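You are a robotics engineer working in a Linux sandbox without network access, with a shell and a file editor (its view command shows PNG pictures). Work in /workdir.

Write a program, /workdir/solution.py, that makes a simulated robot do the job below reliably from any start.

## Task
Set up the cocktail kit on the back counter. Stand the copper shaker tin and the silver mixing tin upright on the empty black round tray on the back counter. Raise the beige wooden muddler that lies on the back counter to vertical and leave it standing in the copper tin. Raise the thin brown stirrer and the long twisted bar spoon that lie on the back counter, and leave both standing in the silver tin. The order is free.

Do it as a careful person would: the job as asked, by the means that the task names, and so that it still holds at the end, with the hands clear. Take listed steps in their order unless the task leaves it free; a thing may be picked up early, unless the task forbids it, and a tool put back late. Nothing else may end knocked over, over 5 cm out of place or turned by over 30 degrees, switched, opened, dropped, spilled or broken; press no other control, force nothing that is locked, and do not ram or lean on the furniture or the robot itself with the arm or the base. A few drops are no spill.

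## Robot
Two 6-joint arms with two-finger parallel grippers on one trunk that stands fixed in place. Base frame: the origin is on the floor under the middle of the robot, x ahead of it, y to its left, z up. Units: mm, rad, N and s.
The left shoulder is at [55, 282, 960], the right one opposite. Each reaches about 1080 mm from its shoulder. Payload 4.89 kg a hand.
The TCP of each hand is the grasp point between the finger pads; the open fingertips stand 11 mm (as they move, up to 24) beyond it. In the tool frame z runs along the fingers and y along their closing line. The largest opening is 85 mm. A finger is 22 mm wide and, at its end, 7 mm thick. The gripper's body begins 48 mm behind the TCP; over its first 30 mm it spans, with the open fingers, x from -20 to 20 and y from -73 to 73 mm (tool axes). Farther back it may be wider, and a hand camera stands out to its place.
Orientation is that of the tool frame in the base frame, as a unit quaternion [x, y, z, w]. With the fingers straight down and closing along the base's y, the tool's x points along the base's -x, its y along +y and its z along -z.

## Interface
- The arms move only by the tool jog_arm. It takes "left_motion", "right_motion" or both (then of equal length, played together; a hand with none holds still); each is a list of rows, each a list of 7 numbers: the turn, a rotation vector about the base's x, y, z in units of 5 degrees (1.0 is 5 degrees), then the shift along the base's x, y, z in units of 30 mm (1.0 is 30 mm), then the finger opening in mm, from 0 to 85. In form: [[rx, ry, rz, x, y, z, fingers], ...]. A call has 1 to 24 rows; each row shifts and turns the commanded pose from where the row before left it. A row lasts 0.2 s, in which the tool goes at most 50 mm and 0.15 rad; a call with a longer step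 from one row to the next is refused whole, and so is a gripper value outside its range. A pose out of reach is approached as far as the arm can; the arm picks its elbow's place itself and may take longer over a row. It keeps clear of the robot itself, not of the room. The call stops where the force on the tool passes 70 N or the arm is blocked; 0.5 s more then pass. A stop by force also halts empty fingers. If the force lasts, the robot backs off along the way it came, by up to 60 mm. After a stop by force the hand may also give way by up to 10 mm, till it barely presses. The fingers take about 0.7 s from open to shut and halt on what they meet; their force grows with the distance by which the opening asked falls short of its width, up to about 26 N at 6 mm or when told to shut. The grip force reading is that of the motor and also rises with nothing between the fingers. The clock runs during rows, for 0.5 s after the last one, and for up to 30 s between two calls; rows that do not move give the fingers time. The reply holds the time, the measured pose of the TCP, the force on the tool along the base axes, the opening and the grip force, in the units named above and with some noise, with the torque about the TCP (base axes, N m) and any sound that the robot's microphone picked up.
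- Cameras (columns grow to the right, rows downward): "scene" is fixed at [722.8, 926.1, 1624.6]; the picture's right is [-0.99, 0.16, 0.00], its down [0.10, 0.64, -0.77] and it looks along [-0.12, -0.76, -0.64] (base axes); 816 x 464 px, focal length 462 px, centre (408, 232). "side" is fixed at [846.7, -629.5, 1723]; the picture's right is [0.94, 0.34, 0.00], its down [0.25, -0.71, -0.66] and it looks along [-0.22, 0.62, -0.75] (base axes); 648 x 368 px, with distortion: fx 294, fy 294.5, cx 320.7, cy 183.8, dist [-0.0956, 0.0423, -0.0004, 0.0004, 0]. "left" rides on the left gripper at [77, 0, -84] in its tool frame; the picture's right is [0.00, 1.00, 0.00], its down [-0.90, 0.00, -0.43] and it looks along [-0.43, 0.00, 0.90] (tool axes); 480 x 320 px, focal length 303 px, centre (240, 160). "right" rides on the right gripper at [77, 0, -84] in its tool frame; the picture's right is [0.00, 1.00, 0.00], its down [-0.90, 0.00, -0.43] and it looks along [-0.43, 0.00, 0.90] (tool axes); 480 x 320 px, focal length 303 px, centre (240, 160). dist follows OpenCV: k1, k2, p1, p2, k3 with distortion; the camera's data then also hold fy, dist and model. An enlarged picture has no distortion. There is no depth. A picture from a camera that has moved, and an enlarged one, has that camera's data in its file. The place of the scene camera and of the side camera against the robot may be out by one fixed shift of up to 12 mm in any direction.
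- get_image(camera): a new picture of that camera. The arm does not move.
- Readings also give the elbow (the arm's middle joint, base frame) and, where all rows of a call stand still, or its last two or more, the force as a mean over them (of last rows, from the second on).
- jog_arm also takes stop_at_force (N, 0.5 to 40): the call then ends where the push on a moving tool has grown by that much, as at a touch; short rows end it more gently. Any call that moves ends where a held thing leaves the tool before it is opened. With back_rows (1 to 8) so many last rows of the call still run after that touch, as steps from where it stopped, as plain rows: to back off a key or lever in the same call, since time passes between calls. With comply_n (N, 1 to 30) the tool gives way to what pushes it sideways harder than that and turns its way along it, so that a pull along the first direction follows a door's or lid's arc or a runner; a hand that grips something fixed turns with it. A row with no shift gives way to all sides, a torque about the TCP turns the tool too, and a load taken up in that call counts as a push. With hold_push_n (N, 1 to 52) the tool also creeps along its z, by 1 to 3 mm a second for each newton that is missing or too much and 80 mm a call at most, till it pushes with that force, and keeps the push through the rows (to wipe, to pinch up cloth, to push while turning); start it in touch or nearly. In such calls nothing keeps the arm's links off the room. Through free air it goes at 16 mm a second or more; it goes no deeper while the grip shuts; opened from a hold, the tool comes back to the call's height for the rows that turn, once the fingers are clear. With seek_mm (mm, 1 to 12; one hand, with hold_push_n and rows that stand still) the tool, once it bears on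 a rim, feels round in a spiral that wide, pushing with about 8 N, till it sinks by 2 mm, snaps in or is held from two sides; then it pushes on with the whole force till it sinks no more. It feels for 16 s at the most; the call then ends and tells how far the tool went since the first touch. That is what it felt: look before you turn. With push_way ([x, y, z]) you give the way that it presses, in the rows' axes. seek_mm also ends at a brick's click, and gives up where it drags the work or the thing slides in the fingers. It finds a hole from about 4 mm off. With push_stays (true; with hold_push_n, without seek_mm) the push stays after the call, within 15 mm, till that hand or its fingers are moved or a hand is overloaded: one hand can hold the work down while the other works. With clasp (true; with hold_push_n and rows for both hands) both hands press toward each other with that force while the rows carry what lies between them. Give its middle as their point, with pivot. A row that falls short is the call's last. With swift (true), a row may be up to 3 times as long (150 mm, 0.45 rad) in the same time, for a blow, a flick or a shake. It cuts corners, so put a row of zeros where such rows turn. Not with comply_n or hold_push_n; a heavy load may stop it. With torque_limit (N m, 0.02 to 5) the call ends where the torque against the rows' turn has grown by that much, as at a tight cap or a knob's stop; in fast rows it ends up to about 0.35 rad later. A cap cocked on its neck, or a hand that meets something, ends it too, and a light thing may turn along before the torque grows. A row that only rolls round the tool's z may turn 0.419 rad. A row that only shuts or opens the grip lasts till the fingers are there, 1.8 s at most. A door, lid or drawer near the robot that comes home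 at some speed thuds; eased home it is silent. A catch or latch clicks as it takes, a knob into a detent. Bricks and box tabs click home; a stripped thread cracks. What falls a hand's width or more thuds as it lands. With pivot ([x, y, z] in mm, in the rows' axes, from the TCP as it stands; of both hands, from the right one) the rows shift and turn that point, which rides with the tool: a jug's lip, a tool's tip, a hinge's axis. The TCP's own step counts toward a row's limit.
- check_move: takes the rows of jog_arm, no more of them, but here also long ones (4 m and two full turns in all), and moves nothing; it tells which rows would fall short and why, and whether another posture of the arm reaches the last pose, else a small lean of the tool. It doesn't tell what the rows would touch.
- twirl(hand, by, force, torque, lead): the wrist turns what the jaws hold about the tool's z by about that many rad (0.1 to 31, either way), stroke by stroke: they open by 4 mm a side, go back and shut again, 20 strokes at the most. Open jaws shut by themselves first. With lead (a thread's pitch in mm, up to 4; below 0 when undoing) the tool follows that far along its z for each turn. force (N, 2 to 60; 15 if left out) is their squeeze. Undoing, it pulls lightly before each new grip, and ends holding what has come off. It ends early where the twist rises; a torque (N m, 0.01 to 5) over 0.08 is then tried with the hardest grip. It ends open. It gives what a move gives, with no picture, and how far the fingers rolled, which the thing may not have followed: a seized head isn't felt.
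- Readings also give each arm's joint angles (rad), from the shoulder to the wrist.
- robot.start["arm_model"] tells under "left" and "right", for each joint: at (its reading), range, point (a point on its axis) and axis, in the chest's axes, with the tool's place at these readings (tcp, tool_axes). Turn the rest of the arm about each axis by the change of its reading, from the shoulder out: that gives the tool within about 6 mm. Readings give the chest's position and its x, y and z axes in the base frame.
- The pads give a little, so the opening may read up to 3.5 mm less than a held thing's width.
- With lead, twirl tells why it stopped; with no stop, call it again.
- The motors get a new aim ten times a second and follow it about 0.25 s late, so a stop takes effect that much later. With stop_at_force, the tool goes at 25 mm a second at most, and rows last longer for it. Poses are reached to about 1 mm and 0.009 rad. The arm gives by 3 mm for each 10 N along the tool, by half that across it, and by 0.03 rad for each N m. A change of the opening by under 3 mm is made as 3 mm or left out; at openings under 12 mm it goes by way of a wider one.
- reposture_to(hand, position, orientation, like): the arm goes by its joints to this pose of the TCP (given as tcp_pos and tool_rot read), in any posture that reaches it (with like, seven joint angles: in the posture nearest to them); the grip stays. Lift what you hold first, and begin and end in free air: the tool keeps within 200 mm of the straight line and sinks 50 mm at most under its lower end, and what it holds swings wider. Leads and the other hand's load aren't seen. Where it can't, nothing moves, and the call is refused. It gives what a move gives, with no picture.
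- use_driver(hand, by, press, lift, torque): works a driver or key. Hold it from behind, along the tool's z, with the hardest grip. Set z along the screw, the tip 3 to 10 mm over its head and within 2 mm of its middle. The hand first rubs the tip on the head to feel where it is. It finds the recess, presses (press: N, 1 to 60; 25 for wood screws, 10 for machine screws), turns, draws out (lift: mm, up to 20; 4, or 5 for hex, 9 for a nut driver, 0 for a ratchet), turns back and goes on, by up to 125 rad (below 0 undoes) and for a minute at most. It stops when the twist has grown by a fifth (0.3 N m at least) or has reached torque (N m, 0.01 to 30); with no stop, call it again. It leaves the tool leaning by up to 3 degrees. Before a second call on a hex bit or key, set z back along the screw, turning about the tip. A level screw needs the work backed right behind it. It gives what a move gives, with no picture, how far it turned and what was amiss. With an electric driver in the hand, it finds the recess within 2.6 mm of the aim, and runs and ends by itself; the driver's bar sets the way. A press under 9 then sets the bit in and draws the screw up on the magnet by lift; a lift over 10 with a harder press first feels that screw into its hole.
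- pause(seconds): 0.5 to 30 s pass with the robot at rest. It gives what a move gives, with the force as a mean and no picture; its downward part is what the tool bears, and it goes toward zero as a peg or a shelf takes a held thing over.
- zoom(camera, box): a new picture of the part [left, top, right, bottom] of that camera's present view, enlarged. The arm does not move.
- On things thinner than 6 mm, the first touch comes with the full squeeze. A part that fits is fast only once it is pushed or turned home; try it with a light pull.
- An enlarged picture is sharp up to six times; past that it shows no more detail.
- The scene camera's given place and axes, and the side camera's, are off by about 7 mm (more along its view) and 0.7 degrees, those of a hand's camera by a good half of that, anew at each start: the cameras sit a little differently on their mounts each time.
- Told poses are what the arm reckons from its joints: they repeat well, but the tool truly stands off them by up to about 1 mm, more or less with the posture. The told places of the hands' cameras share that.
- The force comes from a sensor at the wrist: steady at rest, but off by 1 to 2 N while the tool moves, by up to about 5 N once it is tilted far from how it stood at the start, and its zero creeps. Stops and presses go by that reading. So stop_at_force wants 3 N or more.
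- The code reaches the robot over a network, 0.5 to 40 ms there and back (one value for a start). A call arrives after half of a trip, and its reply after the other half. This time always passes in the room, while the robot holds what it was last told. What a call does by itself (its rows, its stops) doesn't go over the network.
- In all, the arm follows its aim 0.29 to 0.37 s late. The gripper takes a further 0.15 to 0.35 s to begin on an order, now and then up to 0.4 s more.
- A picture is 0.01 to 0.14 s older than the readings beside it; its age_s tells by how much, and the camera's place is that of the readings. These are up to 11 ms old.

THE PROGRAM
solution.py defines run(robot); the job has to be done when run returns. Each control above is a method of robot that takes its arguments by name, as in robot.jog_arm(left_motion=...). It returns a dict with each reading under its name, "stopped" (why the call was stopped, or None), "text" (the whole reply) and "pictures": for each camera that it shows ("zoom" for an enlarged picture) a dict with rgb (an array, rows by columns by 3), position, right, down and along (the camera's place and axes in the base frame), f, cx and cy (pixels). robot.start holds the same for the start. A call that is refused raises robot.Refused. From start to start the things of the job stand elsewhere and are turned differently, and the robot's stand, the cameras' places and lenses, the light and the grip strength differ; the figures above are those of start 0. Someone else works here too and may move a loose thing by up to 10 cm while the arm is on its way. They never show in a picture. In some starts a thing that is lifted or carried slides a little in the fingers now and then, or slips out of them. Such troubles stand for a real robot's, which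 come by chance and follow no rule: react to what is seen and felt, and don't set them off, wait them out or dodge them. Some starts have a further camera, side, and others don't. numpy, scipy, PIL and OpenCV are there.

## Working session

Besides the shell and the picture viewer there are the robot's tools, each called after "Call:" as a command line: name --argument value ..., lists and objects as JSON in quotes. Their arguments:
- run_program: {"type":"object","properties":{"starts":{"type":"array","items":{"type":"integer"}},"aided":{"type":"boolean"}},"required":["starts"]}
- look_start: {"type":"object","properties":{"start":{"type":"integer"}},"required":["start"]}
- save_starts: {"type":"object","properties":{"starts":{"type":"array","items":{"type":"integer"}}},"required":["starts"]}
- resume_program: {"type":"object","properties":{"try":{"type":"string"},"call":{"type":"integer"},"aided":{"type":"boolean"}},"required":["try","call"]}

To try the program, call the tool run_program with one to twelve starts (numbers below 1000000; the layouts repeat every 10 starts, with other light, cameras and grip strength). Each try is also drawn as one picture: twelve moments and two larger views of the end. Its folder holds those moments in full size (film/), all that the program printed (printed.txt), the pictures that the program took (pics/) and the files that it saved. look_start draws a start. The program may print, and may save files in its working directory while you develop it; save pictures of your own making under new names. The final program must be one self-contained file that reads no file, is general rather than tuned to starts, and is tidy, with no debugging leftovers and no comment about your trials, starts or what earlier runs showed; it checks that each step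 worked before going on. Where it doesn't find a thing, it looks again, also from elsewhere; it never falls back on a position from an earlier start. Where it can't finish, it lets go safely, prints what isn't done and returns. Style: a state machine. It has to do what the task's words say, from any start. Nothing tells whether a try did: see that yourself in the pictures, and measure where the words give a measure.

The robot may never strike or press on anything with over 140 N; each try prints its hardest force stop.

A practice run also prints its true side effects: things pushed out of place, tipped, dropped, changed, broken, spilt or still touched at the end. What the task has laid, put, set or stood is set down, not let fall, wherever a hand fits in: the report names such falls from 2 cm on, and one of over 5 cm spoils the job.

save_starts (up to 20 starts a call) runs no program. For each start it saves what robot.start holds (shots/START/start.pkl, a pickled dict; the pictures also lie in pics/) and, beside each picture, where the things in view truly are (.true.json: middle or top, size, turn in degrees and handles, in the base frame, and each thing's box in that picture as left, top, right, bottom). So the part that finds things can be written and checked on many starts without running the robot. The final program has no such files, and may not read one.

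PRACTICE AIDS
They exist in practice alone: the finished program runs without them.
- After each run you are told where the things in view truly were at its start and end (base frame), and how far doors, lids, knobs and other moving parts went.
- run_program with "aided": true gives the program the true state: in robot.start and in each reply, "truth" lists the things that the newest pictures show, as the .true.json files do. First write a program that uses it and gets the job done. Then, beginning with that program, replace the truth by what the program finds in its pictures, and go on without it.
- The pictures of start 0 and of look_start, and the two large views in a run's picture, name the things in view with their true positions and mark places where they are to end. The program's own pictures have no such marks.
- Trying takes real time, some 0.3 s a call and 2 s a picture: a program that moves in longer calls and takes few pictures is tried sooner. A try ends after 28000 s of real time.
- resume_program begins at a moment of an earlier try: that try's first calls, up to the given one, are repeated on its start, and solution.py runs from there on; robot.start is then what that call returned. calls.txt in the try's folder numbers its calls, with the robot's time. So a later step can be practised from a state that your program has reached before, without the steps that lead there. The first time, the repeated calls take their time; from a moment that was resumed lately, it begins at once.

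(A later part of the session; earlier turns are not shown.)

```bash
cd /workdir && cat src/vision.py
```

```text
# ---------------------------------------------------------------- pictures

# The scores from which a thing counts as seen.
TRAY_SEEN, TIN_SEEN, TIN_SEEN_PLAINLY, TIN_SEEN_CLOSE = 0.3, 0.3, 0.4, 0.24
STICK_SEEN, STICK_SEEN_CLOSE, STICK_SEEN_HELD, STICK_SEEN_ON_END = 0.42, 0.18, 0.35, 0.35
STICK_SEEN_STANDING = {"stirrer": 0.33, "muddler": 0.46, "bar spoon": 0.58}


def blur(image, sigma):
    return cv2.GaussianBlur(image, (0, 0), sigma)


class View:
    """A picture with its camera. Spheres (x, y, z, radius) that stand in the way are masked out."""

    def __init__(self, picture, blockers=()):
        self.eye = np.array(picture["position"], float)
        self.axes = np.array([picture["right"], picture["down"], picture["along"]], float)
        self.focal, self.centre = picture["f"], np.array([picture["cx"], picture["cy"]]) - 0.5
        red, green, blue = np.moveaxis(np.log(picture["rgb"].astype(np.float32) + 10), -1, 0)
        self.light, self.redness = (red + 2 * green + blue) / 4, red - green
        self.warmth = red - blue - np.float32(np.percentile(red - blue, 25))
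        self.clear = np.ones(self.light.shape, np.float32)
        self.cache = {}
        for *centre, radius in blockers:
            depth = (centre - self.eye) @ self.axes[2]
            if depth > max(radius, 0.4 * np.linalg.norm(centre - self.eye)):
                cv2.circle(self.clear, tuple(map(int, self.project(np.array(centre)))),
                           int(self.focal * radius / depth), 0, -1)

    def project(self, points):
        local = (points - self.eye) @ self.axes.T
        return self.centre + self.focal * local[..., :2] / np.maximum(local[..., 2:], 1.0)

    def pixel_size(self, points):
        """The size in mm of a pixel at these points."""
        return float(np.median(np.linalg.norm(points - self.eye, axis=-1))) / self.focal

    def without(self, bodies, front=None):
        """This view with the bodies masked out and, given the counter's front, all but the free counter top."""
        view = copy.copy(self)
        view.clear, view.cache = self.clear.copy(), {}
        for body in bodies:
            ring = CIRCLE @ frame(body.axis, (0.6, 0.7, 0.4)).T
            ends = (body.foot - 4 * body.axis, body.head + 4 * body.axis)
            outline = np.vstack([end + ring * (radius + 5) for end, radius in zip(ends, body.radii)])
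            outline = outline[(outline - self.eye) @ self.axes[2] > 10]
            if len(outline) > 2:
                cv2.fillConvexPoly(view.clear, cv2.convexHull(self.project(outline).astype(np.int32)), 0)
        if front is not None:
            pixels = np.moveaxis(np.indices(self.clear.shape)[::-1], 0, -1)
            rays = (pixels - self.centre) / self.focal @ self.axes[:2] + self.axes[2]
            depth = self.eye[0] + rays[..., 0] * (COUNTER_Z - self.eye[2]) / np.minimum(rays[..., 2], -1e-3) - front
            view.clear[(depth < 5) | (depth > GLASS_DEPTH)] = 0
        return view

    def sample(self, image, points):
        """The image where these points show, zero outside."""
        flat = self.project(points).reshape(-1, 2).astype(np.float32)
        padded = np.resize(flat, (-(-len(flat) // 1024), 1024, 2))
        values = cv2.remap(image, padded, None, cv2.INTER_LINEAR)
        return values.reshape(-1, *image.shape[2:])[:len(flat)].reshape(*points.shape[:-1], *image.shape[2:])

    def edges(self, sigma):
        """Per pixel: the direction of the edge as a doubled angle, as long as it is plain (0 to 1), and the mask."""
        if not self.cache.keys() >= {0}:
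            tensor = 0
            for channel in (blur(self.light, 0.7), 0.5 * blur(self.warmth, 1.0)):
                gy, gx = np.gradient(channel)
                tensor = tensor + blur(np.dstack([gy * gy - gx * gx, -2 * gx * gy, gx * gx + gy * gy]), 0.7)
            strength = np.sqrt(tensor[..., 2:]) + 1e-6
            field_ = tensor[..., :2] / strength / (strength + 2 * np.percentile(strength, 30) + 0.01)
            self.cache[0] = np.dstack([field_ * self.clear[..., None], self.clear]).astype(np.float32)
        if sigma not in self.cache:
            self.cache[sigma] = blur(self.cache[0], sigma)
        return self.cache[sigma]

    def support(self, curves, spread):
        """For each piece of the curves: how well an edge runs along it within spread mm, and if it is in view."""
        dx, dy = np.moveaxis(unit(np.diff(self.project(curves), axis=-2)), -1, 0)
        sigma = round(spread / self.pixel_size(curves[..., 0, :]))
        cos, sin, clear = np.moveaxis(self.sample(self.edges(sigma), (curves[..., 1:, :] + curves[..., :-1, :]) / 2),
                                      -1, 0)
        return cos * (dx * dx - dy * dy) + sin * 2 * dx * dy, clear

    def mark(self, name, pixel):
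        """What sets a stick off from its surroundings (by about 1), the mask, and the width of the blur in mm."""
        sigma = max(0.8, round((3.6 if name == "bar spoon" else 1.6) / pixel) / 2)
        if (name, sigma) not in self.cache:
            if name == "bar spoon":
                image = np.sqrt(np.maximum(cv2.cornerMinEigenVal(self.light, 3, 3), 0)) / 0.08
            elif name == "stirrer":
                image = (self.redness + 0.4 * self.warmth) / 0.12
            else:
                image = (np.minimum(self.warmth, 0.45) + 0.5 * self.light) / 0.35
            self.cache[name, sigma] = np.dstack([blur(image, sigma), self.clear])
        return self.cache[name, sigma], sigma * pixel


@dataclass
class Sighting:
    body: Body
    score: float
    seen: float = 1.0    # the part of it that was in view


def grid(*ranges):
    return np.stack(np.meshgrid(*[np.arange(*r) for r in ranges], indexing="ij"), -1).reshape(-1, len(ranges))


def peaks(candidates, scores, apart, count):
    """The best candidates that lie apart from each other."""
    scores, found = scores.copy(), []
    for _ in range(count):
        found.append(candidates[scores.argmax()])
        scores[(np.abs(candidates - found[-1]) < apart).all(1)] = -np.inf
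    return found


def climb(score, start, steps, rounds):
    """Raises score, which takes rows of parameters, from start by a search on ever finer grids."""
    best, steps = np.array(start, float), np.array(steps, float)
    span = 2 if len(best) <= 3 else 1
    moves = grid(*[(-span, span + 1)] * len(best))
    moves = moves[np.argsort(np.abs(moves).sum(1), kind="stable")]
    for _ in range(rounds):
        for _ in range(6):
            scores = score(best + moves * steps)
            move = moves[scores.argmax()]
            best += move * steps
            if np.abs(move).max() < span:
                break
        steps /= 2
    return best, float(scores.max())


# ---------------------------------------------------------------- finding the counter, the tray and the tins

def camera_error(view, hand, gap):
    """How far a hand's camera sits from its told place (tool axes), by the light side faces of the fingers."""
    tip, inner, outer, length = fingertip(gap), gap / 2 + 1.8, gap / 2 + 7.1, 35.0
    along, across = np.linspace(tip - length + 3, tip - 3, 6), np.linspace(inner + 1.2, outer - 1.2, 3)
    border = [[11, y, z, 0, way, 0] for y, way in ((inner, 1), (outer, -1)) for z in along]
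    border += [[11, y, z, 0, 0, way] for z, way in ((tip - length, 1.6), (tip, -1.6)) for y in across]
    points, inward = np.hsplit(np.vstack([border, np.array(border) * [1, -1, 1, 1, -1, 1]]), 2)
    light = np.dstack([blur(view.light, 0.8), np.ones_like(view.light)])

    def contrast(shifts, inset=0.5):
        on, off = (view.sample(light, hand.to_base(points + way * inset * inward - shifts[:, None])) for way in (1, -1))
        return np.where(off[..., 1] > 0.99, np.tanh((on - off)[..., 0] / 0.4), 0.7).mean(1)

    shifts = grid((-12, 12.5), (-10, 10.5), (-12, 16.5))
    error, score = climb(contrast, shifts[contrast(shifts, 0.9).argmax()], (0.5, 0.5, 0.5), 3)
    return error if score > 0.7 else np.zeros(3)


def mean_support(views, curves, spread):
    """The mean support of each curve in the views; a curve that is hardly in view gets little."""
    support, clear = np.sum([view.support(curves, spread) for view in views], axis=(0, -1))
    return support / (clear + 10)


def find_front(views):
    """The x of the counter's front edge: the farthest long straight line before the bare top."""
    xs = np.arange(380.0, 760.0)
    lines = np.stack(np.broadcast_arrays(xs[:, None], np.arange(-500.0, 700.0, 15.0), COUNTER_Z), axis=-1)
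    plain = xs[mean_support(views, lines, 0) > 0.36]
    return float(plain.max()) if len(plain) else None


def find_tray(views, room):
    """The middle (x, y) of the tray, near where it was if it was seen before; trays of glasses look cluttered."""
    def rim(p, spread=0):
        return mean_support(views, np.c_[p, np.full(len(p), COUNTER_Z + TRAY_RIM)][:, None] + TRAY_RADIUS * CIRCLE,
                            spread)

    def clutter(p):
        floor = np.r_[p, COUNTER_Z] + np.vstack([radius * CIRCLE for radius in (30, 60, 90, 115)])
        edges = np.vstack([view.sample(view.edges(0), floor) for view in views])
        return np.hypot(edges[:, 0], edges[:, 1]).sum() / (edges[:, 2].sum() + 1)

    places = room.places(6, room.tray, 130)
    fits = [climb(rim, place, (3, 3), 3) for place in peaks(places, rim(places, 2.5), 40, 5)]
    if room.tray is None:
        fits = [(place, support) for place, support in fits if clutter(place) < 0.33]
    place, support = max(fits, key=lambda fit: fit[1], default=(None, 0.0))
    return place if support > TRAY_SEEN else None


def tin_support(views, shape, feet, axes, spread, pieces=48):
    """How well the edges in the views follow the outline of a tin at each place, and its highlights if it lies."""
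    total = seen = 0
    lying = axes[:, 2:] < 0.6
    for view in views:
        rise = ((view.eye - feet) * axes).sum(1, keepdims=True)
        out = view.eye - feet - rise * axes
        girth = shape.radius(rise)
        graze = np.arccos(np.clip(girth / (np.linalg.norm(out, axis=1, keepdims=True) + 1e-6), -1, 1))
        out = unit(out)
        side = np.cross(axes, out)

        def wall(angle, height):
            return (feet[:, None] + height[..., None] * axes[:, None]
                    + (shape.radius(height) * np.cos(angle))[..., None] * out[:, None]
                    + (shape.radius(height) * np.sin(angle))[..., None] * side[:, None])

        sweep, run = np.linspace(-1, 1, pieces + 1)[None], np.linspace(0, shape.height, pieces // 3 + 1)[None]
        curves = [(wall(sweep * np.where(rise > shape.height, math.pi, graze), run[:, -1:]), 1.0),
                  (wall(sweep[:, ::4] * np.where(rise < 0, math.pi, graze), run[:, :1]), graze / 2),
                  (wall(graze, run), graze > 0), (wall(-graze, run), graze > 0)]
        if lying.any():
            curves += [(wall(part * graze, run), 0.5 * lying * (graze > 0)) for part in (-0.45, -0.15, 0.15, 0.45)]
        for curve, weight in curves:
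            support, clear = view.support(curve, spread)
            total, seen = total + (support * weight).sum(1), seen + (clear * weight).sum(1)
    return total / (seen + 0.5 * pieces)


def best_tin(views, name, placing, candidates, steps, doubt=lambda p: 0):
    """The best sighting of a tin near the candidates, which placing turns into feet and axes."""
    shape = TINS[name]

    def score(p, spread=0, pieces=48):
        return tin_support(views, shape, *placing(p), spread, pieces) - doubt(p)

    def coloured(tin):
        points = np.linspace(tin.foot, tin.head, 12)[:, None] + 15 * CIRCLE[::8]
        warmth, clear = np.sum([view.sample(np.dstack([view.warmth * view.clear, view.clear]), points)
                                for view in views], axis=(0, 1, 2))
        return warmth > 0.42 * clear if name == "copper tin" else warmth < 0.52 * clear

    steps = np.array(steps, float)
    batches = np.array_split(candidates, len(candidates) // 9000 + 1)
    rough = np.concatenate([score(batch, steps[0], 24) for batch in batches])
    found = [Sighting(None, 0.0)]
    for start in peaks(candidates, rough, 7 * steps, 6):
        fit, support = climb(score, climb(lambda p: score(p, steps[0] / 2), start, steps, 1)[0], steps / 2, 3)
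        (foot,), (axis,) = placing(fit[None])
        tin = Body(name, foot, foot + axis * shape.height)
        if coloured(tin):
            found.append(Sighting(tin, support))
    return max(found, key=lambda sighting: sighting.score)


def find_standing_tin(views, name, room, places):
    def placing(p):
        return np.c_[p, room.floor(p)], np.tile(UP, (len(p), 1))

    return best_tin(views, name, placing, places, (2.5, 2.5))


def find_fallen_tin(views, name, room, places, yaws):
    """A tin that lies on its side, perhaps with one end on the tray's rim."""
    shape = TINS[name]

    def placing(p):
        x, y, yaw, tilt, lift = p.T
        slope = shape.taper + np.clip(tilt, -0.2, 0.2)
        axes = np.c_[np.cos(yaw) * np.cos(slope), np.sin(yaw) * np.cos(slope), np.sin(slope)]
        half = axes[:, 2] * shape.height / 2
        z = np.maximum(shape.foot * np.cos(slope) + half, shape.mouth * np.cos(slope) - half) + np.clip(lift, 0, 12)
        return np.c_[x, y, COUNTER_Z + z] - axes * shape.height / 2, axes

    attitudes = np.array([(yaw, 0, 2) for yaw in yaws])
    candidates = np.c_[np.repeat(places, len(attitudes), axis=0), np.tile(attitudes, (len(places), 1))]
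    return best_tin(views, name, placing, candidates, (5, 5, 0.06, 0.06, 3))


def find_tin(views, name, room):
    """The tin, standing or fallen, anywhere on the counter apart from the other one; None if it isn't seen."""
    def vacant(places):
        for other in room.others(name):
            places = places[np.linalg.norm(places - other.middle[:2], axis=1) > 65]
        return places

    standing = find_standing_tin(views, name, room, vacant(room.places(6)))
    if standing.score < TIN_SEEN_PLAINLY:
        fallen = find_fallen_tin([view.without([], room.front) for view in views], name, room,
                                 vacant(room.places(12)), np.arange(0, math.tau, 0.175))
        if fallen.score > TIN_SEEN_PLAINLY:
            return fallen.body
    return standing.body if standing.score > TIN_SEEN else None


def find_again(view, body, room):
    """A tin or a lying stick, at or near the place where it was last seen."""
    name = body.name
    view = view.without(room.others(name), room.front if name in STICKS and STICKS[name].thin else None)
    if name in STICKS:
        least, sighting = STICK_SEEN_CLOSE, trace(view, body, 30)
    elif body.standing:
        least, sighting = TIN_SEEN, find_standing_tin([view], name, room, room.places(5, body.middle, 130))
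    else:
        least, sighting = TIN_SEEN_CLOSE, find_fallen_tin([view], name, room, room.places(5, body.middle, 20),
                                                          azimuth(body.axis) + np.linspace(-0.2, 0.2, 5))
    if sighting.score < least:
        raise Failed(f"the {name} is not seen where it should be")
    return sighting.body


def find_held_tin(view, tin, hand):
    """Where a tin that was gripped at this place has got to; it can slide and swing between the pads."""
    local, pivot = tin.moved(hand.to_local), np.array([0.0, 0.0, 12.0])
    tangent = unit(np.cross(local.axis, (0, 1, 0)))

    def placing(p):
        swing = Rotation.from_rotvec(p[:, 2:3] * [0, 1, 0] + p[:, 3:4] * tangent)
        feet = swing.apply(local.foot - pivot + p[:, :1] * local.axis + p[:, 1:2] * tangent) + pivot
        return hand.to_base(feet + p[:, 4:5] * [0, 1, 0]), swing.apply(local.axis) @ hand.R.T

    slips = grid((-39, 7, 3), (-18, 19, 3), (-0.5, 0.51, 0.05), (-0.3, 0.31, 0.1), (0, 1))
    slips = slips[np.abs(slips[:, 3]) < 0.11 - slips[:, 0] / 150]
    return best_tin([view], tin.name, placing, slips, (1.5, 1.5, 0.025, 0.03, 1), lambda p: 0.25 * np.abs(p[:, 2]))


# ---------------------------------------------------------------- finding the sticks

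def ridge(view, name, origins, axes, stations, shown=True):
    """How plainly the shaft of a stick runs along each of these lines (up to 1)."""
    points = origins[:, None] + stations[:, None] * axes[:, None]
    across = np.cross(axes, unit(origins + stations.mean() * axes - view.eye))
    broadside, across = np.linalg.norm(across, axis=1), unit(across)[:, None]
    image, fuzz = view.mark(name, view.pixel_size(origins + stations.mean() * axes))
    core, beside = 0.5 * STICKS[name].radius, 1.2 * STICKS[name].radius + 3.5 * fuzz
    mark, clear = np.moveaxis([view.sample(image, points + offset * across)
                               for offset in (-core, core, -beside, beside)], -1, 0)
    clear = (clear.min(0) > 0.99) & shown
    plain = np.tanh(1.5 * np.maximum(mark[:2].mean(0) - mark[2:].max(0), 0))
    return (plain * clear).sum(1) / (clear.sum(1) + 0.1 * len(stations) / (broadside ** 2 + 1e-6))


def silhouette(view, name, strip):
    """For a strip of points along a stick: how surely each shows the stick (0 to 1), and if it is in view."""
    mark, clear = np.moveaxis(view.sample(view.mark(name, view.pixel_size(strip))[0], strip), -1, 0)
    flanks = clear > 0.99
    flanks[:, 7:-7] = False
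    clear = (clear > 0.99) & (flanks.sum(1, keepdims=True) >= 4)

    def against_flanks(values):
        return (values - np.ma.median(np.ma.array(values, mask=~flanks), axis=1).filled(0)[:, None]) * clear

    mark = against_flanks(mark)
    presence = 2 * mark / max(0.5, np.percentile(mark[:, 20:-20].max(1), 80)) - 0.5
    if name == "bar spoon":
        presence = np.maximum(presence, np.abs(against_flanks(view.sample(view.light, strip))) / 0.2 - 0.7)
    return np.clip(presence, 0, 1), clear


def trace(view, stick, slack, either_way=False):
    """Fits the silhouette of a lying stick near its supposed place, up to slack along it."""
    name, shape = stick.name, STICKS[stick.name]
    s, t = np.arange(-slack, shape.length + slack + 1.0), np.arange(-24.0, 25.0)
    widths = np.maximum(np.interp(np.arange(shape.length + 1), shape.stations, shape.widths),
                        min(shape.widths) + 0.4 * view.pixel_size(stick.middle))
    template = np.clip(widths[:, None] + 0.5 - np.abs(t[6:-6]), 0, 1).astype(np.float32)
    for _ in range(2):
        axis, step = stick.axis, unit(np.cross(UP, stick.axis))
        if not shape.thin:
            step = step / abs(step @ unit(np.cross(axis, stick.middle - view.eye)))
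        presence, clear = silhouette(view, name, stick.foot + s[:, None, None] * axis + t[:, None] * step)
        gain = ((presence - 0.5) * clear).astype(np.float32)
        fits = np.array([cv2.matchTemplate(gain, way.copy(), cv2.TM_CCORR)
                         for way in (template, template[::-1])[:1 + either_way]])
        fits -= 0.1 * np.abs(s[:fits.shape[1], None])
        flipped, first, shift = np.unravel_index(fits.argmax(), fits.shape)
        rows, placed = slice(first, first + len(template)), np.zeros_like(gain)
        placed[rows, shift:shift + template.shape[1]] = template[::-1] if flipped else template
        weight = presence * ndimage.maximum_filter1d(placed, 9, axis=1)
        mass = weight.sum(1)
        lean, offset = np.polyfit(s, weight @ t / np.maximum(mass, 1e-6), 1, w=np.minimum(mass, 3) + 1e-3)
        ends = [stick.foot + at * axis + (offset + lean * at) * step for at in s[rows][[0, -1]]]
        stick = Body(name, *(ends[::-1] if flipped else ends))
    filled = 2 * max(float(fits.max()), 0) / ((placed * clear).sum() + 1)
    plain = ridge(view, name, stick.foot[None], stick.axis[None], np.arange(25, shape.length - 5, 4))[0]
    return Sighting(stick, float(filled * plain), float(clear[rows, 18 + shift].mean()))


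def find_lying_stick(view, name, room, places):
    """The best sighting of a stick that lies across one of these places."""
    shape = STICKS[name]
    spots = np.c_[places, room.floor(places) + shape.radius]
    pixel = view.pixel_size(spots)
    mark, clear = np.moveaxis(view.mark(name, pixel)[0], -1, 0)
    strength = view.sample((mark - ndimage.grey_opening(mark, int(8 * shape.radius / pixel) + 5)) * clear, spots)
    spots = spots[np.argsort(-strength)[:1000 if shape.thin else 3000]][::1 if shape.thin else 3]
    yaws = np.arange(0, math.pi, math.pi / 36)
    lines = np.c_[np.repeat(spots, len(yaws), axis=0), np.tile(yaws, len(spots))]

    def score(p, reach):
        return ridge(view, name, p[:, :3], np.c_[np.cos(p[:, 3]), np.sin(p[:, 3]), np.zeros(len(p))],
                     np.linspace(-reach, reach, 9))

    found = []
    for line in peaks(lines, score(lines, 32), (60, 60, 60, 0.3), 4):
        line, _ = climb(lambda p: score(np.c_[p[:, :2], np.full(len(p), line[2]), p[:, 2]], 50), line[[0, 1, 3]],
                        (1, 1, 0.02), 2)
        middle = np.r_[line[:2], room.floor(line[None, :2]) + shape.radius]
        half = level(line[2]) * shape.length / 2
        rough = trace(view, Body(name, middle - half, middle + half), int(shape.length / 2), either_way=True)
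        found.append(trace(view, rough.body, 30, either_way=True))
    return max(found, key=lambda sighting: sighting.score * min(sighting.seen, 0.8))


def find_stick_on_counter(views, name, room):
    """The best sighting of a lying stick in the views, apart from the things found before."""
    front = room.front if STICKS[name].thin else None
    sightings = [find_lying_stick(view.without(room.others(name), front), name, room, room.places(2.5, view.eye, 520))
                 for view in views]
    sightings = [sighting for sighting in sightings if sighting.seen > 0.55 and sighting.body.middle[0] > room.front + 8]
    return max(sightings, key=lambda sighting: sighting.score * sighting.seen ** 2, default=Sighting(None, 0.0))


def find_stick_on_end(views, name, room):
    """The best sighting of a stick that stands by itself. Two views have to agree, or it may be lying."""
    stations = np.arange(15, STICKS[name].length - 5, 12)
    views = [view.without(room.others(name)) for view in views]

    def score(p):
        feet, axes = np.c_[p, room.floor(p)], np.tile(UP, (len(p), 1))
        return np.sort([ridge(view, name, feet, axes, stations) for view in views], axis=0)[-2:].prod(0)

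    places = room.places(5)
    place, plain = climb(score, places[score(places).argmax()], (2, 2), 3)
    foot = np.r_[place, room.floor(place[None])]
    return Sighting(Body(name, foot, foot + STICKS[name].length * UP), plain)


def find_held_stick(view, stick, hand):
    """Where a stick that was gripped at this place has got to; it can swing between the pads."""
    shape, hinge = STICKS[stick.name], hand.R[:, 1]
    reach = float((hand.p - stick.foot) @ stick.axis)
    stations = -np.arange(25, reach - 15, 4)
    widths = np.interp(reach + stations, shape.stations, shape.widths)[:, None]

    def lines(swings):
        axes = Rotation.from_rotvec(swings[:, :1] * hinge).apply(stick.axis)
        return stick.foot + stick.axis * reach + swings[:, 1:] * np.cross(hinge, axes), axes

    def score(swings):
        pinches, axes = lines(swings)
        shaft = pinches[:, None] + stations[:, None] * axes[:, None]
        across = unit(np.cross(axes, pinches - view.eye))[:, None]
        support, clear = np.sum([view.support(shaft + way * widths * across, 0) for way in (-1, 1)], axis=(0, -1))
        return ((ridge(view, stick.name, pinches, axes, stations) + support / (clear + len(stations) / 2)) / 2
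                - 0.15 * np.abs(swings[:, 0]))

    swings = grid((-0.9, 0.9, 0.012), (-14, 14.5))
    swing, plain = climb(score, swings[score(swings).argmax()], (0.005, 0.5), 2)
    (pinch,), (axis,) = lines(swing[None])
    return Sighting(Body(stick.name, pinch - axis * reach, pinch + axis * (shape.length - reach)), plain)


def find_stick_in_tin(view, name, tin):
    """The best sighting of a stick that stands in the tin, seen over its rim and through its mouth."""
    shape, vessel = STICKS[name], TINS[tin.name]
    stations = np.arange(shape.length - 135, shape.length - 4, 3.0)

    def lines(p):
        feet = tin.foot + np.c_[p[:, :2], np.full(len(p), TIN_FLOOR)]
        return feet, unit(tin.head + np.c_[p[:, 2:], np.zeros(len(p))] - feet)

    def score(p):
        feet, axes = lines(p)
        points = feet[:, None] + stations[:, None] * axes[:, None]
        under = (tin.head[2] - points[..., 2:]) / (view.eye[2] - points[..., 2:])
        through = np.linalg.norm((points + under * (view.eye - points) - tin.head)[..., :2], axis=-1)
        shown = (under[..., 0] < 0) | (through < vessel.mouth - 5)
        inside = (np.hypot(*p[:, :2].T) < vessel.foot + 2) & (np.hypot(*p[:, 2:].T) < vessel.mouth + 2)
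        return ridge(view, name, feet, axes, stations, shown) * inside

    feet = grid((-30, 31, 6), (-30, 31, 6))
    tops = np.vstack([(vessel.mouth - shape.radius) * CIRCLE[:, :2], grid((-24, 25, 12), (-24, 25, 12))])
    leans = np.c_[np.repeat(feet, len(tops), axis=0), np.tile(tops, (len(feet), 1))]
    lean, plain = max((climb(score, start, (2, 2, 1.5, 1.5), 2) for start in peaks(leans, score(leans), 15, 4)),
                      key=lambda fit: fit[1])
    (foot,), (axis,) = lines(lean[None])
    return Sighting(Body(name, foot, foot + axis * shape.length), plain)


def find_stick(views, name, room, tin=None):
    """The stick on the counter or, if it is seen better there, in the tin; None if it isn't seen."""
    if not STICKS[name].thin and (on_end := find_stick_on_end(views, name, room)).score > STICK_SEEN_ON_END:
        return on_end.body
    lying = find_stick_on_counter(views, name, room)
    margins = [(lying.score - STICK_SEEN, lying.body)]
    if tin is not None:
        standing = [find_stick_in_tin(view, name, tin) for view in views]
        margins += [(sighting.score - STICK_SEEN_STANDING[name], sighting.body) for sighting in standing]
    margin, stick = max(margins, key=lambda pair: pair[0])
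    return stick if margin > 0 else None
```

```bash
cd /workdir && sed -n 1,360p src/job.py
```

```text
# ---------------------------------------------------------------- errands

def carrying(held, axis, tool_way):
    """The tool's rotation that lays the held body along axis, with the fingers pointing most nearly along tool_way."""
    return frame(axis, tool_way) @ frame(held.axis, (-0.01, 0, 1)).T


def tray_spot(room, name):
    """Where a tin belongs on the tray."""
    return np.r_[room.tray + TINS[name].spot, COUNTER_Z + TRAY_FLOOR]


class Errand:
    """Taking one thing somewhere with one arm, while the other arm keeps to its post."""

    opening: float      # of the fingers before they grip and after they let go
    last_look: float    # how far from the grip the thing is looked at for the last time

    def __init__(self, arm, name):
        self.arm, self.name, self.room = arm, name, arm.room
        self.body = self.room.bodies[name]
        self.post = self.choose_post()
        self.grip, self.way_out = self.choose_grip()
        self.gripped = None    # where the thing was in the tool frame as the fingers shut
        self.goal = None

    def choose_post(self):
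        return self.arm.other.home

    def free(self, pose, way, held=None, skip=()):
        """The least free room on the straight way from pose."""
        return self.arm.clearance(glide(pose.shifted(way), pose), self.opening, held, (self.name, *skip),
                                  self.post).min()

    def look_again(self):
        self.body = self.room.bodies[self.name] = find_again(self.arm.look(), self.body, self.room)

    def approach(self):
        """Brings the hand close to the grip, and makes sure by two looks that the thing is there."""
        arm = self.arm
        arm.other.opening = OPEN
        arm.other.travel(self.post)
        for _ in range(3):
            hover = self.grip.shifted(90 * self.way_out)
            arm.opening = OPEN if arm.clearance(stay(hover), OPEN)[0] > 10 else self.opening
            arm.travel(hover)
            self.look_again()
            self.grip, self.way_out = self.choose_grip()
            if np.linalg.norm(self.grip.p + 90 * self.way_out - hover.p) < 15:
                break
        arm.opening = self.opening
        arm.travel(self.grip.shifted(self.last_look * self.way_out), 25, room_wanted=8)
        if self.has_moved(find_again(arm.look(), self.body, self.room)):
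            raise Failed(f"the {self.name} has been moved")

    def take(self, least, most, held):
        if not least < self.arm.gap < most:
            raise Failed(f"the fingers did not get hold of the {self.name}")
        self.arm.held, self.arm.least_gap, self.gripped = held, least, held
        del self.room.bodies[self.name]

    def let_go(self):
        arm = self.arm
        self.body = self.room.bodies[self.name] = arm.held.moved(arm.pose.to_base)
        arm.held = None
        arm.fingers(self.opening)

    def withdraw(self, distance=90.0):
        """Backs the hand off the thing, as far as there is room."""
        arm = self.arm
        path = glide(arm.pose, arm.pose.shifted(distance * self.way_out))
        free = arm.clearance(path, arm.opening, skip=(self.name, "counter", "tray"))
        last = np.argmax(np.r_[free < min(free[0], 5) - 2, True]) - 1
        arm.slide(path[0][last] - arm.pose.p)

    def abandon(self):
        """Lowers whatever is still held until it rests on something, and gets the hand clear."""
        arm = self.arm
        holding, arm.held = arm.holding, None
        if holding:
            arm.feel(-400 * UP, slowly=0)
        if EMPTY_GAP < arm.gap < self.opening - 4:
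            arm.fingers(self.opening)
        self.withdraw()


class PlaceTin(Errand):
    """Stands a tin on the tray. It is pinched by its wall at the rim, whether it stands or lies."""

    opening, last_look = 36.0, 52.0
    leeway = 32.0    # how high the tin is carried over the counter, and over the tray's rim

    def choose_grip(self):
        tin, shape = self.body, TINS[self.name]
        natural = level(0.3 if self.arm.side == "right" else -0.3)

        def options():
            for out in CIRCLE[:-1:2] @ frame(tin.axis, natural + 0.01 * UP).T:
                wall = unit(-tin.axis - shape.taper * out)
                for ahead in (np.cross(tin.axis, out), np.cross(out, tin.axis)):
                    for pitch in np.radians([75, 65, 55, 45]):
                        R = frame(wall * math.sin(pitch) + ahead * math.cos(pitch), wall)
                        grip = Pose(tin.head + out * (shape.mouth - 1.5) + wall * 16 - R[:, 2] * 6, R)
                        yield (12 * (1 - ahead @ (natural if tin.standing else -UP)) + 10 * abs(pitch - 1.2)
                               + 0.5 * out[1], (grip, -wall))

        def clearance(option):
            grip, way_out = option
            held = tin.moved(grip.to_local)
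            goal = self.standing_at(tray_spot(self.room, self.name), natural, held)
            return min(self.free(grip, 90 * way_out, skip=("counter",)), self.free(goal, 60 * UP),
                       4 * self.free(grip, 0 * UP))

        return choose(options(), clearance, 8, 35, f"to grip the {self.name}")

    @staticmethod
    def standing_at(spot, ahead, held):
        R = carrying(held, UP, ahead)
        return Pose(spot - R @ held.foot, R)

    def choose_goal(self, spots):
        """The hand's pose that stands the held tin on one of the spots, the earlier the better."""
        held, ahead = self.arm.held, azimuth(self.arm.pose.R[:, 2]) if self.body.standing else 0.0
        options = [(0.5 * rank + 10 * abs(swing), self.standing_at(spot, level(ahead + swing), held))
                   for rank, spot in enumerate(spots) for swing in np.arange(-5, 6) * 0.25]
        self.goal = choose(options, lambda goal: self.free(goal, 70 * UP, held, ("counter", "tray")), 4, 25,
                           f"to stand the {self.name}")

    def has_moved(self, tin):
        return np.linalg.norm(tin.head - self.body.head) > 7

    def grasp(self):
        arm = self.arm
        if arm.feel(self.grip.p - arm.pose.p, slowly=0):
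            raise Failed(f"the fingers met something before they were around the wall of the {self.name}")
        arm.fingers(0)
        self.take(2.5, 16, self.body.moved(arm.pose.to_local))

    def look_at_held(self):
        """Measures where the tin hangs now; gives the view and how far the tin has slid since it was gripped."""
        arm, view, gripped = self.arm, self.arm.look(), self.gripped
        sighting = find_held_tin(view, gripped.moved(arm.pose.to_base), arm.pose)
        if sighting.score > TIN_SEEN:
            arm.held = sighting.body.moved(arm.pose.to_local)
        return view, float((gripped.head - arm.held.head) @ gripped.axis)

    def check_hold(self):
        if self.look_at_held()[1] > 10:
            raise Failed(f"the {self.name} has slid in the fingers")

    def over_goal(self):
        return self.goal.shifted((TRAY_RIM - TRAY_FLOOR + self.leeway) * UP)

    def choose_gate(self):
        """The hand's pose that holds the tin just outside the tray, high enough to pass over its rim."""
        held, start, end = self.arm.held, self.arm.pose, self.over_goal()
        feet = np.r_[self.room.tray, end.to_base(held.foot)[2]] + (TRAY_RADIUS + 50) * CIRCLE
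        gates = [Pose(foot - end.R @ held.foot, end.R) for foot in feet if foot[0] > self.room.front + 50]
        options = [(0.3 * (np.linalg.norm(gate.p - start.p) + np.linalg.norm(end.p - gate.p)), gate) for gate in gates]
        return choose(options, lambda gate: self.free(gate, 0 * UP, held), 8, 25, f"to bring the {self.name} to the tray")

    def carry(self):
        arm = self.arm
        arm.slide(self.leeway * UP, 10)
        self.way_out = UP
        self.check_hold()
        self.choose_goal([tray_spot(self.room, self.name)])
        if np.linalg.norm(self.body.middle[:2] - self.room.tray) > TRAY_RADIUS:
            arm.travel(self.choose_gate(), 25, room_wanted=22)
            self.check_hold()
        for _ in range(3):
            arm.travel(self.over_goal(), 25, room_wanted=22)
            view, _ = self.look_at_held()
            tray = find_tray([view.without([arm.held.moved(arm.pose.to_base), *self.room.others()])], self.room)
            moved = tray is not None and np.linalg.norm(tray - self.room.tray) > 15
            if moved:
                self.room.tray = tray
            self.choose_goal([tray_spot(self.room, self.name)])
            if not moved:
                return
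        raise Failed("the tray does not stay where it is")

    def set_down(self):
        arm = self.arm
        arm.travel(self.goal.shifted((arm.pose.p[2] - self.goal.p[2]) * UP), 15, room_wanted=8)
        for _ in range(3):
            touched = arm.feel(self.goal.p - 12 * UP - arm.pose.p, slowly=24)
            if touched and arm.pose.p[2] - self.goal.p[2] < 5:
                return self.let_go()
            self.look_at_held()
            tin = arm.held.moved(arm.pose.to_base)
            height = tin.foot[2] - self.room.floor(tin.foot[None, :2])[0]
            if touched and height < 5:
                return self.let_go()
            self.goal = arm.pose.shifted(-height * UP)
        raise Failed(f"the {self.name} finds no footing")

    def put_down(self):
        """Stands the tin straight under where it hangs or else, if that is no level place, on the nearest one."""
        arm, room = self.arm, self.room
        tin = arm.held.moved(arm.pose.to_base)
        places = np.vstack([tin.foot[:2], room.places(20, tin.middle, 250)])
        spots, from_tray = np.c_[places, room.floor(places)], np.linalg.norm(places - room.tray, axis=1)
        flat = (places[:, 0] > room.front + 35) & ((from_tray < 90) | (from_tray > TRAY_RADIUS + 35))
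        if flat[0] and tin.axis[2] > 0.98:
            self.goal = arm.pose.shifted(spots[0] - tin.foot)
        else:
            self.choose_goal(sorted(spots[flat], key=lambda spot: np.linalg.norm(spot - tin.middle))[:60])
            arm.travel(self.goal.shifted(self.leeway * UP), 20, room_wanted=8)
        self.set_down()

    def check(self):
        self.withdraw()
        self.look_again()
        if not on_tray(self.room, self.name):
            raise Failed(f"the {self.name} does not stand on the tray")


class LayAside(Errand):
    """Lays a stick or a fallen tin on a free part of the counter, where it can then be gripped properly."""

    @property
    def girth(self):
        return 2 * TINS[self.name].radius(45) if self.name in TINS else 2 * STICKS[self.name].radius

    @property
    def opening(self):
        return min(self.girth + (22 if self.girth < 10 else 26), OPEN)

    @property
    def last_look(self):
        return 90.0 if self.name in TINS else 40.0

    def holds(self):
        """The ways to grip the thing from above: drawback, distance from its foot, the camera's side, pitch."""
        length = np.linalg.norm(self.body.head - self.body.foot)
        return [(0.05 * abs(station - 0.45 * length) + 0.2 * (90 - pitch), station, way, pitch)
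                for station in ([45] if self.name in TINS else np.arange(45, length - 10, 15))
                for way in (0, math.pi) for pitch in (90, 80, 65)]

    def choose_grip(self):
        def options():
            for drawback, station, way, pitch in self.holds():
                point = self.body.foot + station * self.body.axis
                point[2] += 11 * abs(math.cos(math.radians(pitch))) - (self.girth / 2 if self.name in STICKS else 18)
                for yaw in (0, 0.12, -0.12):
                    R = pointing(azimuth(self.body.axis) + way + yaw, math.radians(pitch))
                    yield drawback + 25 * abs(yaw), Pose(point - R[:, 2] * fingertip(self.opening), R)

        def clearance(grip):
            return self.free(grip, 90 * UP, skip=("counter", "tray"))

        return choose(options(), clearance, 5, 15, f"to grip the {self.name}"), UP

    def has_moved(self, body):
        along = (body.foot - self.body.foot) @ self.body.axis
        across = np.cross(self.body.axis, UP) @ (body.foot - self.body.foot
                                                 + body.axis * ((self.grip.p - body.foot) @ body.axis))
        spare = np.linalg.norm((self.body.head - self.grip.p)[:2])
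        return abs(along) > 12 + spare / 5 or abs(across) > 6 + self.girth / 25

    def grasp(self):
        arm = self.arm
        touched = arm.feel(self.grip.p - 3 * UP - arm.pose.p, slowly=10)
        if arm.pose.p[2] - self.grip.p[2] > 7:
            raise Failed(f"the fingers met something before they were around the {self.name}")
        if self.girth < 10:
            for opening in (18, 14, 10, 6):
                arm.fingers(opening)
        elif touched:
            arm.slide((fingertip(self.girth) - fingertip(self.opening)) * UP)
        self.pinch()

    def pinch(self):
        """Shuts the fingers, which brings the thing into the middle between them."""
        self.arm.fingers(0)
        loose = self.body.moved(self.arm.pose.to_local)
        axis, reach = unit(loose.axis * [1, 0, 1]), -loose.foot @ loose.axis
        foot = (loose.foot + reach * loose.axis) * [1, 0, 1] - reach * axis
        self.take(max(self.girth - 8, EMPTY_GAP), self.girth + 8,
                  Body(self.name, foot, foot + axis * np.linalg.norm(loose.head - loose.foot)))

    def lift(self):
        """Lifts the held thing, after drawing it out from between its neighbours if need be."""
        arm, along = self.arm, unit(self.body.axis * [1, 1, 0])
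        on_the_tray = np.linalg.norm(self.body.middle[:2] - self.room.tray) < TRAY_RADIUS
        skip = ("counter", "tray") if on_the_tray else ("counter",)

        def clearance(shift):
            drawn = arm.pose.shifted(shift)
            free = arm.clearance(glide(arm.pose, drawn), self.opening, arm.held, skip)
            return self.free(drawn, 45 * UP, arm.held, skip) if free.min() > min(free[0], 4) - 2 else -math.inf

        options = [(weight * abs(distance), distance * way) for distance in range(-200, 201, 20)
                   for way, weight in ((along, 0.05), (np.cross(UP, along), 0.15))]
        shift = choose(options, clearance, -math.inf, 4, f"to lift the {self.name}")
        if shift.any():
            arm.slide(3 * UP)
            arm.slide(shift, 8)
        arm.slide(45 * UP, 10)

    def choose_goal(self, places, headings):
        """The hand's pose that lays the held thing on one of the places, the earlier the better."""
        held, options = self.arm.held, []
        slope = TINS[self.name].taper if self.name in TINS else 0.0
        for rank, place in enumerate(places):
            for heading in headings:
                R = carrying(held, level(heading) + slope * UP, -UP)
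                foot = np.r_[place, COUNTER_Z + (held.radii[0] if slope else self.girth / 2)]
                options.append((0.5 * rank, Pose(foot - (R @ (held.middle - held.foot)) * [1, 1, 0] - R @ held.foot, R)))
        self.goal = choose(options, lambda goal: self.free(goal, 50 * UP, held, ("counter",)), 10, 50,
                           f"to lay the {self.name} down")
        self.arm.travel(self.goal.shifted(45 * UP), 25, room_wanted=15)

    def free_places(self):
        """Places along the middle of the counter that the left arm reaches well, the nearest first."""
        places = grid((self.room.front + 110, self.room.front + 171, 30), (self.room.tray[1] + 280, 600, 30))
        return places[np.argsort(np.linalg.norm(places - self.arm.pose.p[:2], axis=1))]

    def carry(self):
        self.lift()
        elsewhere = [place for place in self.free_places() if np.linalg.norm(place - self.body.middle[:2]) > 70]
        self.choose_goal(elsewhere, (-2.3, -1.9, -2.7) if self.name in TINS else (1.7, -1.7))

    def set_down(self):
        if not self.arm.feel(self.goal.p - 8 * UP - self.arm.pose.p, slowly=18):
            raise Failed(f"the counter was not felt under the {self.name}")
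        self.way_out = UP
        self.let_go()

    def put_down(self):
        LayAside.choose_goal(self, self.free_places(), (1.7, -1.7, 1.3, -1.3))
        LayAside.set_down(self)

    def check(self):
        self.withdraw(self.last_look + 15)
        self.look_again()


class RakeOut(LayAside):
    """Pulls a stick that lies too near the glasses for a grip towards the front, with the tips of both fingers."""

    opening = 60.0

    @property
    def pull(self):
        across = unit(np.cross(UP, self.body.axis))
        return -75 * math.copysign(1, across[0]) * across

    def choose_grip(self):
        stick, pull = self.body, self.pull

        def options():
            for along, behind, pitch in grid((-20, 21, 20), (3, 7, 3), (0.85, 1.3, 0.2)):
                point = stick.middle + along * stick.axis - (self.girth / 2 / math.tan(pitch / 2) + behind) * unit(pull)
                R = pointing(azimuth(-pull), pitch)
                yield (0.05 * abs(along) - behind - 5 * pitch,
                       Pose(np.r_[point[:2], COUNTER_Z] - R @ [11, 0, fingertip(self.opening)], R))
```

```bash
cd /workdir && sed -n 361,720p src/job.py
```

```text
        def clearance(grip):
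            return min(self.free(grip, 90 * UP, skip=("counter",)), self.free(grip, pull, skip=("counter",)),
                       self.free(grip.shifted(pull), -pull / 2, stick.moved(grip.to_local), ("counter",)),
                       stick.middle[0] + pull[0] - self.room.front - 100)

        return choose(options(), clearance, 2, 8, f"to get behind the {self.name}"), UP

    def grasp(self):
        arm = self.arm
        touched = arm.feel(self.grip.p - 4 * UP - arm.pose.p, slowly=12)
        if not touched or arm.pose.p[2] - self.grip.p[2] > 3.5:
            raise Failed(f"the fingers did not get down behind the {self.name}")

    def carry(self):
        self.arm.slide(self.pull, 6)

    def set_down(self):
        self.arm.slide(-0.1 * self.pull + 5 * UP)
        self.body = self.room.bodies[self.name] = self.body.moved(lambda point: point + 0.9 * self.pull)


class StandStick(LayAside):
    """Raises a stick by its upper end and stands it in its tin, while the other hand's camera watches."""

    over_rim = 55.0    # how high over the rim the stick's foot is brought

    @property
    def tin(self):
        return self.room.bodies[STICKS[self.name].tin]

    def __init__(self, arm, name):
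        super().__init__(arm, name)
        self.way_back = []

    def choose_post(self):
        """Where the other hand's camera is to watch the tin from; not where it is now."""
        watcher, beside = self.arm.other, self.arm.pose if self.arm.holding else self.arm.home
        options = [(17 * abs(heading - 1.4) + 0.08 * (230 - height) + 0.03 * (distance - 280),
                    watching(self.tin.head + 50 * UP, heading, distance, height))
                   for heading in (1.57, 1.4, 1.22, 1.05) for height in (230, 200, 170, 140) for distance in (280, 320)]
        options = [(drawback, post) for drawback, post in options if np.linalg.norm(post.p - watcher.pose.p) > 45]
        return choose(options, lambda post: watcher.clearance(stay(post), OPEN, beside=beside)[0], 10, 25,
                      "to watch the tin")

    def holds(self):
        shape = STICKS[self.name]
        return [(4 * rank, shape.length - overhang, 0, pitch) for rank, (pitch, overhang) in enumerate(shape.holds)]

    def find_tin_again(self):
        """Looks at the tin from the post; gives the view."""
        view = self.arm.other.look()
        self.room.bodies[self.tin.name] = find_again(view, self.tin, Room(self.room.front, self.room.tray))
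        return view

    def reserve(self, goal):
        """How far under goal the hand can go, shut or open, before it comes near the rim; up to 15 mm."""
        drops = np.arange(-40.0, 16.0)
        hand = np.vstack([hand_spheres(self.girth), hand_spheres(self.opening)])
        free = (self.tin.distance(goal.to_base(hand[:, :3]) - drops[:, None, None] * UP) - hand[:, 3]).min(1)
        return drops[np.argmax(np.r_[free < 3, True]) - 1] if free[0] >= 3 else drops[0]

    def choose_entry(self):
        """The hand's pose at which the held stick reaches the floor of the tin; a thin one leans away a little."""
        held, tin, thin = self.arm.held, self.tin, STICKS[self.name].thin
        inside = [body for body in self.room.others(tin.name) if body.name in STICKS and body.standing]
        options = []
        for heading, lean, aside in grid((-1.25, 0.3, 0.15), (0, 0.36 if thin else 0.22, 0.07), (-13, 14, 13)):
            R = carrying(held, UP + lean * level(heading), level(heading))
            foot = tin.foot + TIN_FLOOR * UP + turn(UP, heading) @ [-70 * lean, aside, 0]
            crowding = sum(max(20 - body.distance(np.linspace(foot, foot + 160 * UP, 17)).min(), 0) for body in inside)
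            options.append((10 * abs(heading + 0.5) + 20 * abs(lean - 0.14 * thin) + 0.3 * abs(aside) + crowding,
                            Pose(foot - R @ held.foot, R)))

        def clearance(goal):
            reserve = self.reserve(goal)
            return min(self.free(goal.shifted(-reserve * UP), (self.rise + reserve) * UP, skip=(tin.name,)),
                       30 + 1.2 * min(reserve, 0))

        self.goal = choose(options, clearance, 4, 30, f"to put the {self.name} into the {tin.name}")

    @property
    def rise(self):
        return TINS[self.tin.name].height + self.over_rim

    def choose_stops(self):
        """Two poses beside the tray with the stick upright: one low over the counter, one as high as it has to go."""
        held, top = self.arm.held, self.tin.foot[2] + self.rise
        corner = np.array([self.room.front, self.room.tray[1] + TRAY_RADIUS, 0])
        options = []
        for heading in (-0.5, -0.2, -0.8):
            R = carrying(held, UP + 0.1 * level(heading), level(heading))
            options += [(10 * abs(heading + 0.5) + 0.1 * abs(depth - 150) + 0.03 * aside + 0.1 * height,
                         [Pose(corner + [depth, aside, z] - R @ held.foot, R) for z in (COUNTER_Z + height, top)])
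                        for depth, aside, height in grid((60, 211, 30), (130, 341, 70), (50, 201, 50))]
        return choose(options, lambda stops: self.free(stops[0], stops[1].p - stops[0].p, held), 12, 25,
                      f"to raise the {self.name}")

    def carry(self):
        arm = self.arm
        self.lift()
        self.choose_entry()
        for stop in self.choose_stops():
            arm.travel(stop, 30)
            self.way_back.insert(0, stop)
        for _ in range(5):
            arm.travel(self.goal.shifted(self.rise * UP), 30)
            sighting = find_held_stick(self.find_tin_again(), self.gripped.moved(arm.pose.to_base), arm.pose)
            if not on_tray(self.room, self.tin.name):
                raise Failed(f"the {self.tin.name} is no longer on the tray")
            if sighting.score < STICK_SEEN_HELD:
                self.post = self.choose_post()
                arm.other.travel(self.post)
                continue
            arm.held = sighting.body.moved(arm.pose.to_local)
            self.choose_entry()
            if np.linalg.norm((arm.pose.to_base(arm.held.foot) - self.goal.to_base(arm.held.foot))[:2]) < 10:
                return
        raise Failed(f"the {self.name} is not seen in line with the {self.tin.name}")

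    def set_down(self):
        arm = self.arm
        arm.travel(self.goal.shifted(self.rise * UP), 20)
        end, sideways = self.goal.p - self.reserve(self.goal) * UP, self.goal.R[:, 1]
        for aside in (6, -6, None):
            touched = arm.feel((end[2] - arm.pose.p[2]) * UP, slowly=30 + self.reserve(self.goal))
            height = arm.pose.p[2] - self.goal.p[2]
            if not touched or height < 12 or aside is None:
                break
            arm.slide(15 * UP)
            arm.slide(((self.goal.p - arm.pose.p) @ sideways + aside) * sideways)
        if height > self.gripped.head @ self.gripped.axis + 12:
            arm.slide((self.rise - height) * UP)
            raise Failed(f"the {self.name} does not go down into the {self.tin.name}")
        self.way_out = unit(-self.goal.R[:, 2] * [1, 1, 0] + max(-self.goal.R[2, 2], 0.15) * UP)
        self.let_go()

    def put_down(self):
        self.arm.held = self.gripped
        for stop in self.way_back:
            self.arm.travel(stop, 30)
        super().put_down()

    def check(self):
        self.withdraw(130)
        sighting = find_stick_in_tin(self.find_tin_again(), self.name, self.tin)
        if sighting.score < STICK_SEEN_STANDING[self.name]:
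            raise Failed(f"the {self.name} is not seen in the {self.tin.name}")
        self.room.bodies[self.name] = sighting.body


class MoveUpright(StandStick):
    """Takes a stick that has come to stand by itself from the side, and stands it in its tin."""

    def choose_grip(self):
        options = []
        for drawback, station, _, pitch in self.holds():
            for heading in np.arange(-1.7, 1.0, 0.2):
                R = pointing(heading, math.radians(pitch - 90))
                options.append((drawback + 10 * abs(heading + 0.5),
                                Pose(self.body.foot + station * UP - 10 * R[:, 2], R)))
        grip = choose(options, lambda grip: self.free(grip, -70 * grip.R[:, 2]), 5, 25, f"to grip the {self.name}")
        return grip, -grip.R[:, 2]

    def approach(self):
        self.arm.other.travel(self.post)
        self.arm.opening = self.opening
        self.arm.travel(self.grip.shifted(70 * self.way_out))

    def grasp(self):
        if self.arm.feel(self.grip.p - self.arm.pose.p, slowly=0):
            raise Failed(f"the fingers met something before they were around the {self.name}")
        self.pinch()


# ---------------------------------------------------------------- the job

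def on_tray(room, name):
    tin = room.bodies.get(name)
    return (tin is not None and room.tray is not None and tin.standing
            and np.linalg.norm(tin.foot[:2] - room.tray) < TRAY_FLAT - TINS[name].foot - 5)


def in_its_tin(room, name):
    stick, tin = room.bodies.get(name), room.bodies.get(STICKS[name].tin)
    return stick is not None and tin is not None and stick.standing and np.linalg.norm(stick.foot - tin.foot) < 45


class State(Enum):
    ORIENT = auto()
    SURVEY = auto()
    CHOOSE = auto()
    APPROACH = auto()
    GRASP = auto()
    CARRY = auto()
    SET_DOWN = auto()
    CHECK = auto()
    RECOVER = auto()
    FINISH = auto()


class Job:
    """The state machine. Each state is a method that gives the next state; one that fails leads to RECOVER."""

    TRIES = 8

    def __init__(self, robot):
        self.link, self.room = Link(robot), Room()
        self.left, self.right = Arm("left", self.link, self.room), Arm("right", self.link, self.room)
        self.left.other, self.right.other = self.right, self.left
        self.errand = None
        self.tries = Counter()
        self.set_down_well = set()    # things whose last grip ended with setting them down where they belong
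        self.surveyed = False         # nothing has been touched since the last survey

    def run(self):
        state = State.ORIENT
        while state is not None:
            try:
                state = getattr(self, state.name.lower())()
            except Failed as failure:
                print(f"{state.name}: {failure}")
                state = State.RECOVER if self.errand else State.FINISH

    def lookouts(self):
        """Views over the counter, one after the other: four that cover it, then more from other sides."""
        front = self.room.front
        poses = [(self.left, self.left.home), (self.right, self.right.home),
                 (self.left, overlooking(front - 20, 170)), (self.right, overlooking(front - 20, -20)),
                 (self.right, overlooking(front + 70, -300, 0.7)), (self.left, overlooking(front + 70, 60, -0.7)),
                 (self.left, overlooking(front + 70, 330)), (self.left, overlooking(front + 30, 640, 0.3))]
        for arm in (self.left, self.right):
            arm.opening = OPEN
            with if_possible():
                arm.travel(arm.home)
        for arm, pose in poses:
            with if_possible():
                arm.other.travel(arm.other.home)
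                arm.travel(pose)
            yield arm.look()

    def orient(self):
        views = [arm.view(self.link.robot.start["pictures"][arm.side]) for arm in (self.left, self.right)]
        more = self.lookouts()
        while (front := find_front(views)) is None:
            views = [next(more, None)]
            if views[0] is None:
                raise Failed("the counter is not found")
        self.room.front = front
        return State.SURVEY

    def survey(self):
        views = []
        for view in self.lookouts():
            views.append(view)
            if len(views) >= 4 and len(views) % 2 == 0:
                self.locate(views, thorough=len(views) == 8)
                if len(self.room.bodies) == len(TINS) + len(STICKS):
                    break
        self.surveyed = True
        return State.CHOOSE

    def locate(self, views, thorough):
        """Finds the tray and the things anew; if thorough, a stick that was lost is also sought in its tin."""
        room = self.room
        tray = find_tray([view.without(room.others(*STICKS)) for view in views], room)
        room.tray, room.bodies = room.tray if tray is None else tray, {}
        if room.tray is None:
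            return
        for name in TINS:
            if (tin := find_tin(views, name, room)) is not None:
                room.bodies[name] = tin
        for name in ("muddler", "bar spoon", "stirrer"):
            tin = STICKS[name].tin
            inside = on_tray(room, tin) and (name in self.set_down_well or thorough and self.tries[name])
            if (stick := find_stick(views, name, room, room.bodies[tin] if inside else None)) is not None:
                room.bodies[name] = stick

    def is_done(self, name):
        if name in TINS:
            return on_tray(self.room, name) and name in self.set_down_well
        return in_its_tin(self.room, name) and on_tray(self.room, STICKS[name].tin)

    def choose(self):
        for name in (*TINS, *STICKS):
            if self.is_done(name) or name not in self.room.bodies or self.tries[name] >= self.TRIES:
                continue
            if name in TINS:
                ways = [(PlaceTin, self.right), (PlaceTin, self.left)]
            elif self.is_done(STICKS[name].tin):
                ways = [(MoveUpright if self.room.bodies[name].standing else StandStick, self.left)]
            else:
                continue
            if not self.room.bodies[name].standing:
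                kinds = [LayAside] if name in TINS else [LayAside, RakeOut]
                ways += [(kind, arm) for kind in kinds for arm in (self.left, self.right)]
            for kind, arm in ways:
                try:
                    self.errand = kind(arm, name)
                except Failed:
                    continue
                self.tries[name] += 1
                self.surveyed = False
                return State.APPROACH
        return State.FINISH if self.surveyed else State.SURVEY

    def approach(self):
        self.errand.approach()
        return State.GRASP

    def grasp(self):
        self.set_down_well.discard(self.errand.name)
        self.errand.grasp()
        return State.CARRY

    def carry(self):
        self.errand.carry()
        return State.SET_DOWN

    def set_down(self):
        self.errand.set_down()
        self.set_down_well.add(self.errand.name)
        return State.CHECK

    def check(self):
        self.errand.check()
        self.errand = None
        return State.CHOOSE

    def recover(self):
        errand, self.errand = self.errand, None
        if errand.arm.holding:
            with if_possible():
                errand.put_down()
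        with if_possible():
            errand.abandon()
        return State.SURVEY

    def finish(self):
        for arm in (self.left, self.right):
            with if_possible():
                arm.travel(arm.home.shifted([-60, 0, 0]))
        undone = [name for name in (*TINS, *STICKS) if not self.is_done(name)]
        print(f"Not done: {', '.join(undone)}." if undone else "The cocktail kit is set up.")


def run(robot):
    Job(robot).run()
```

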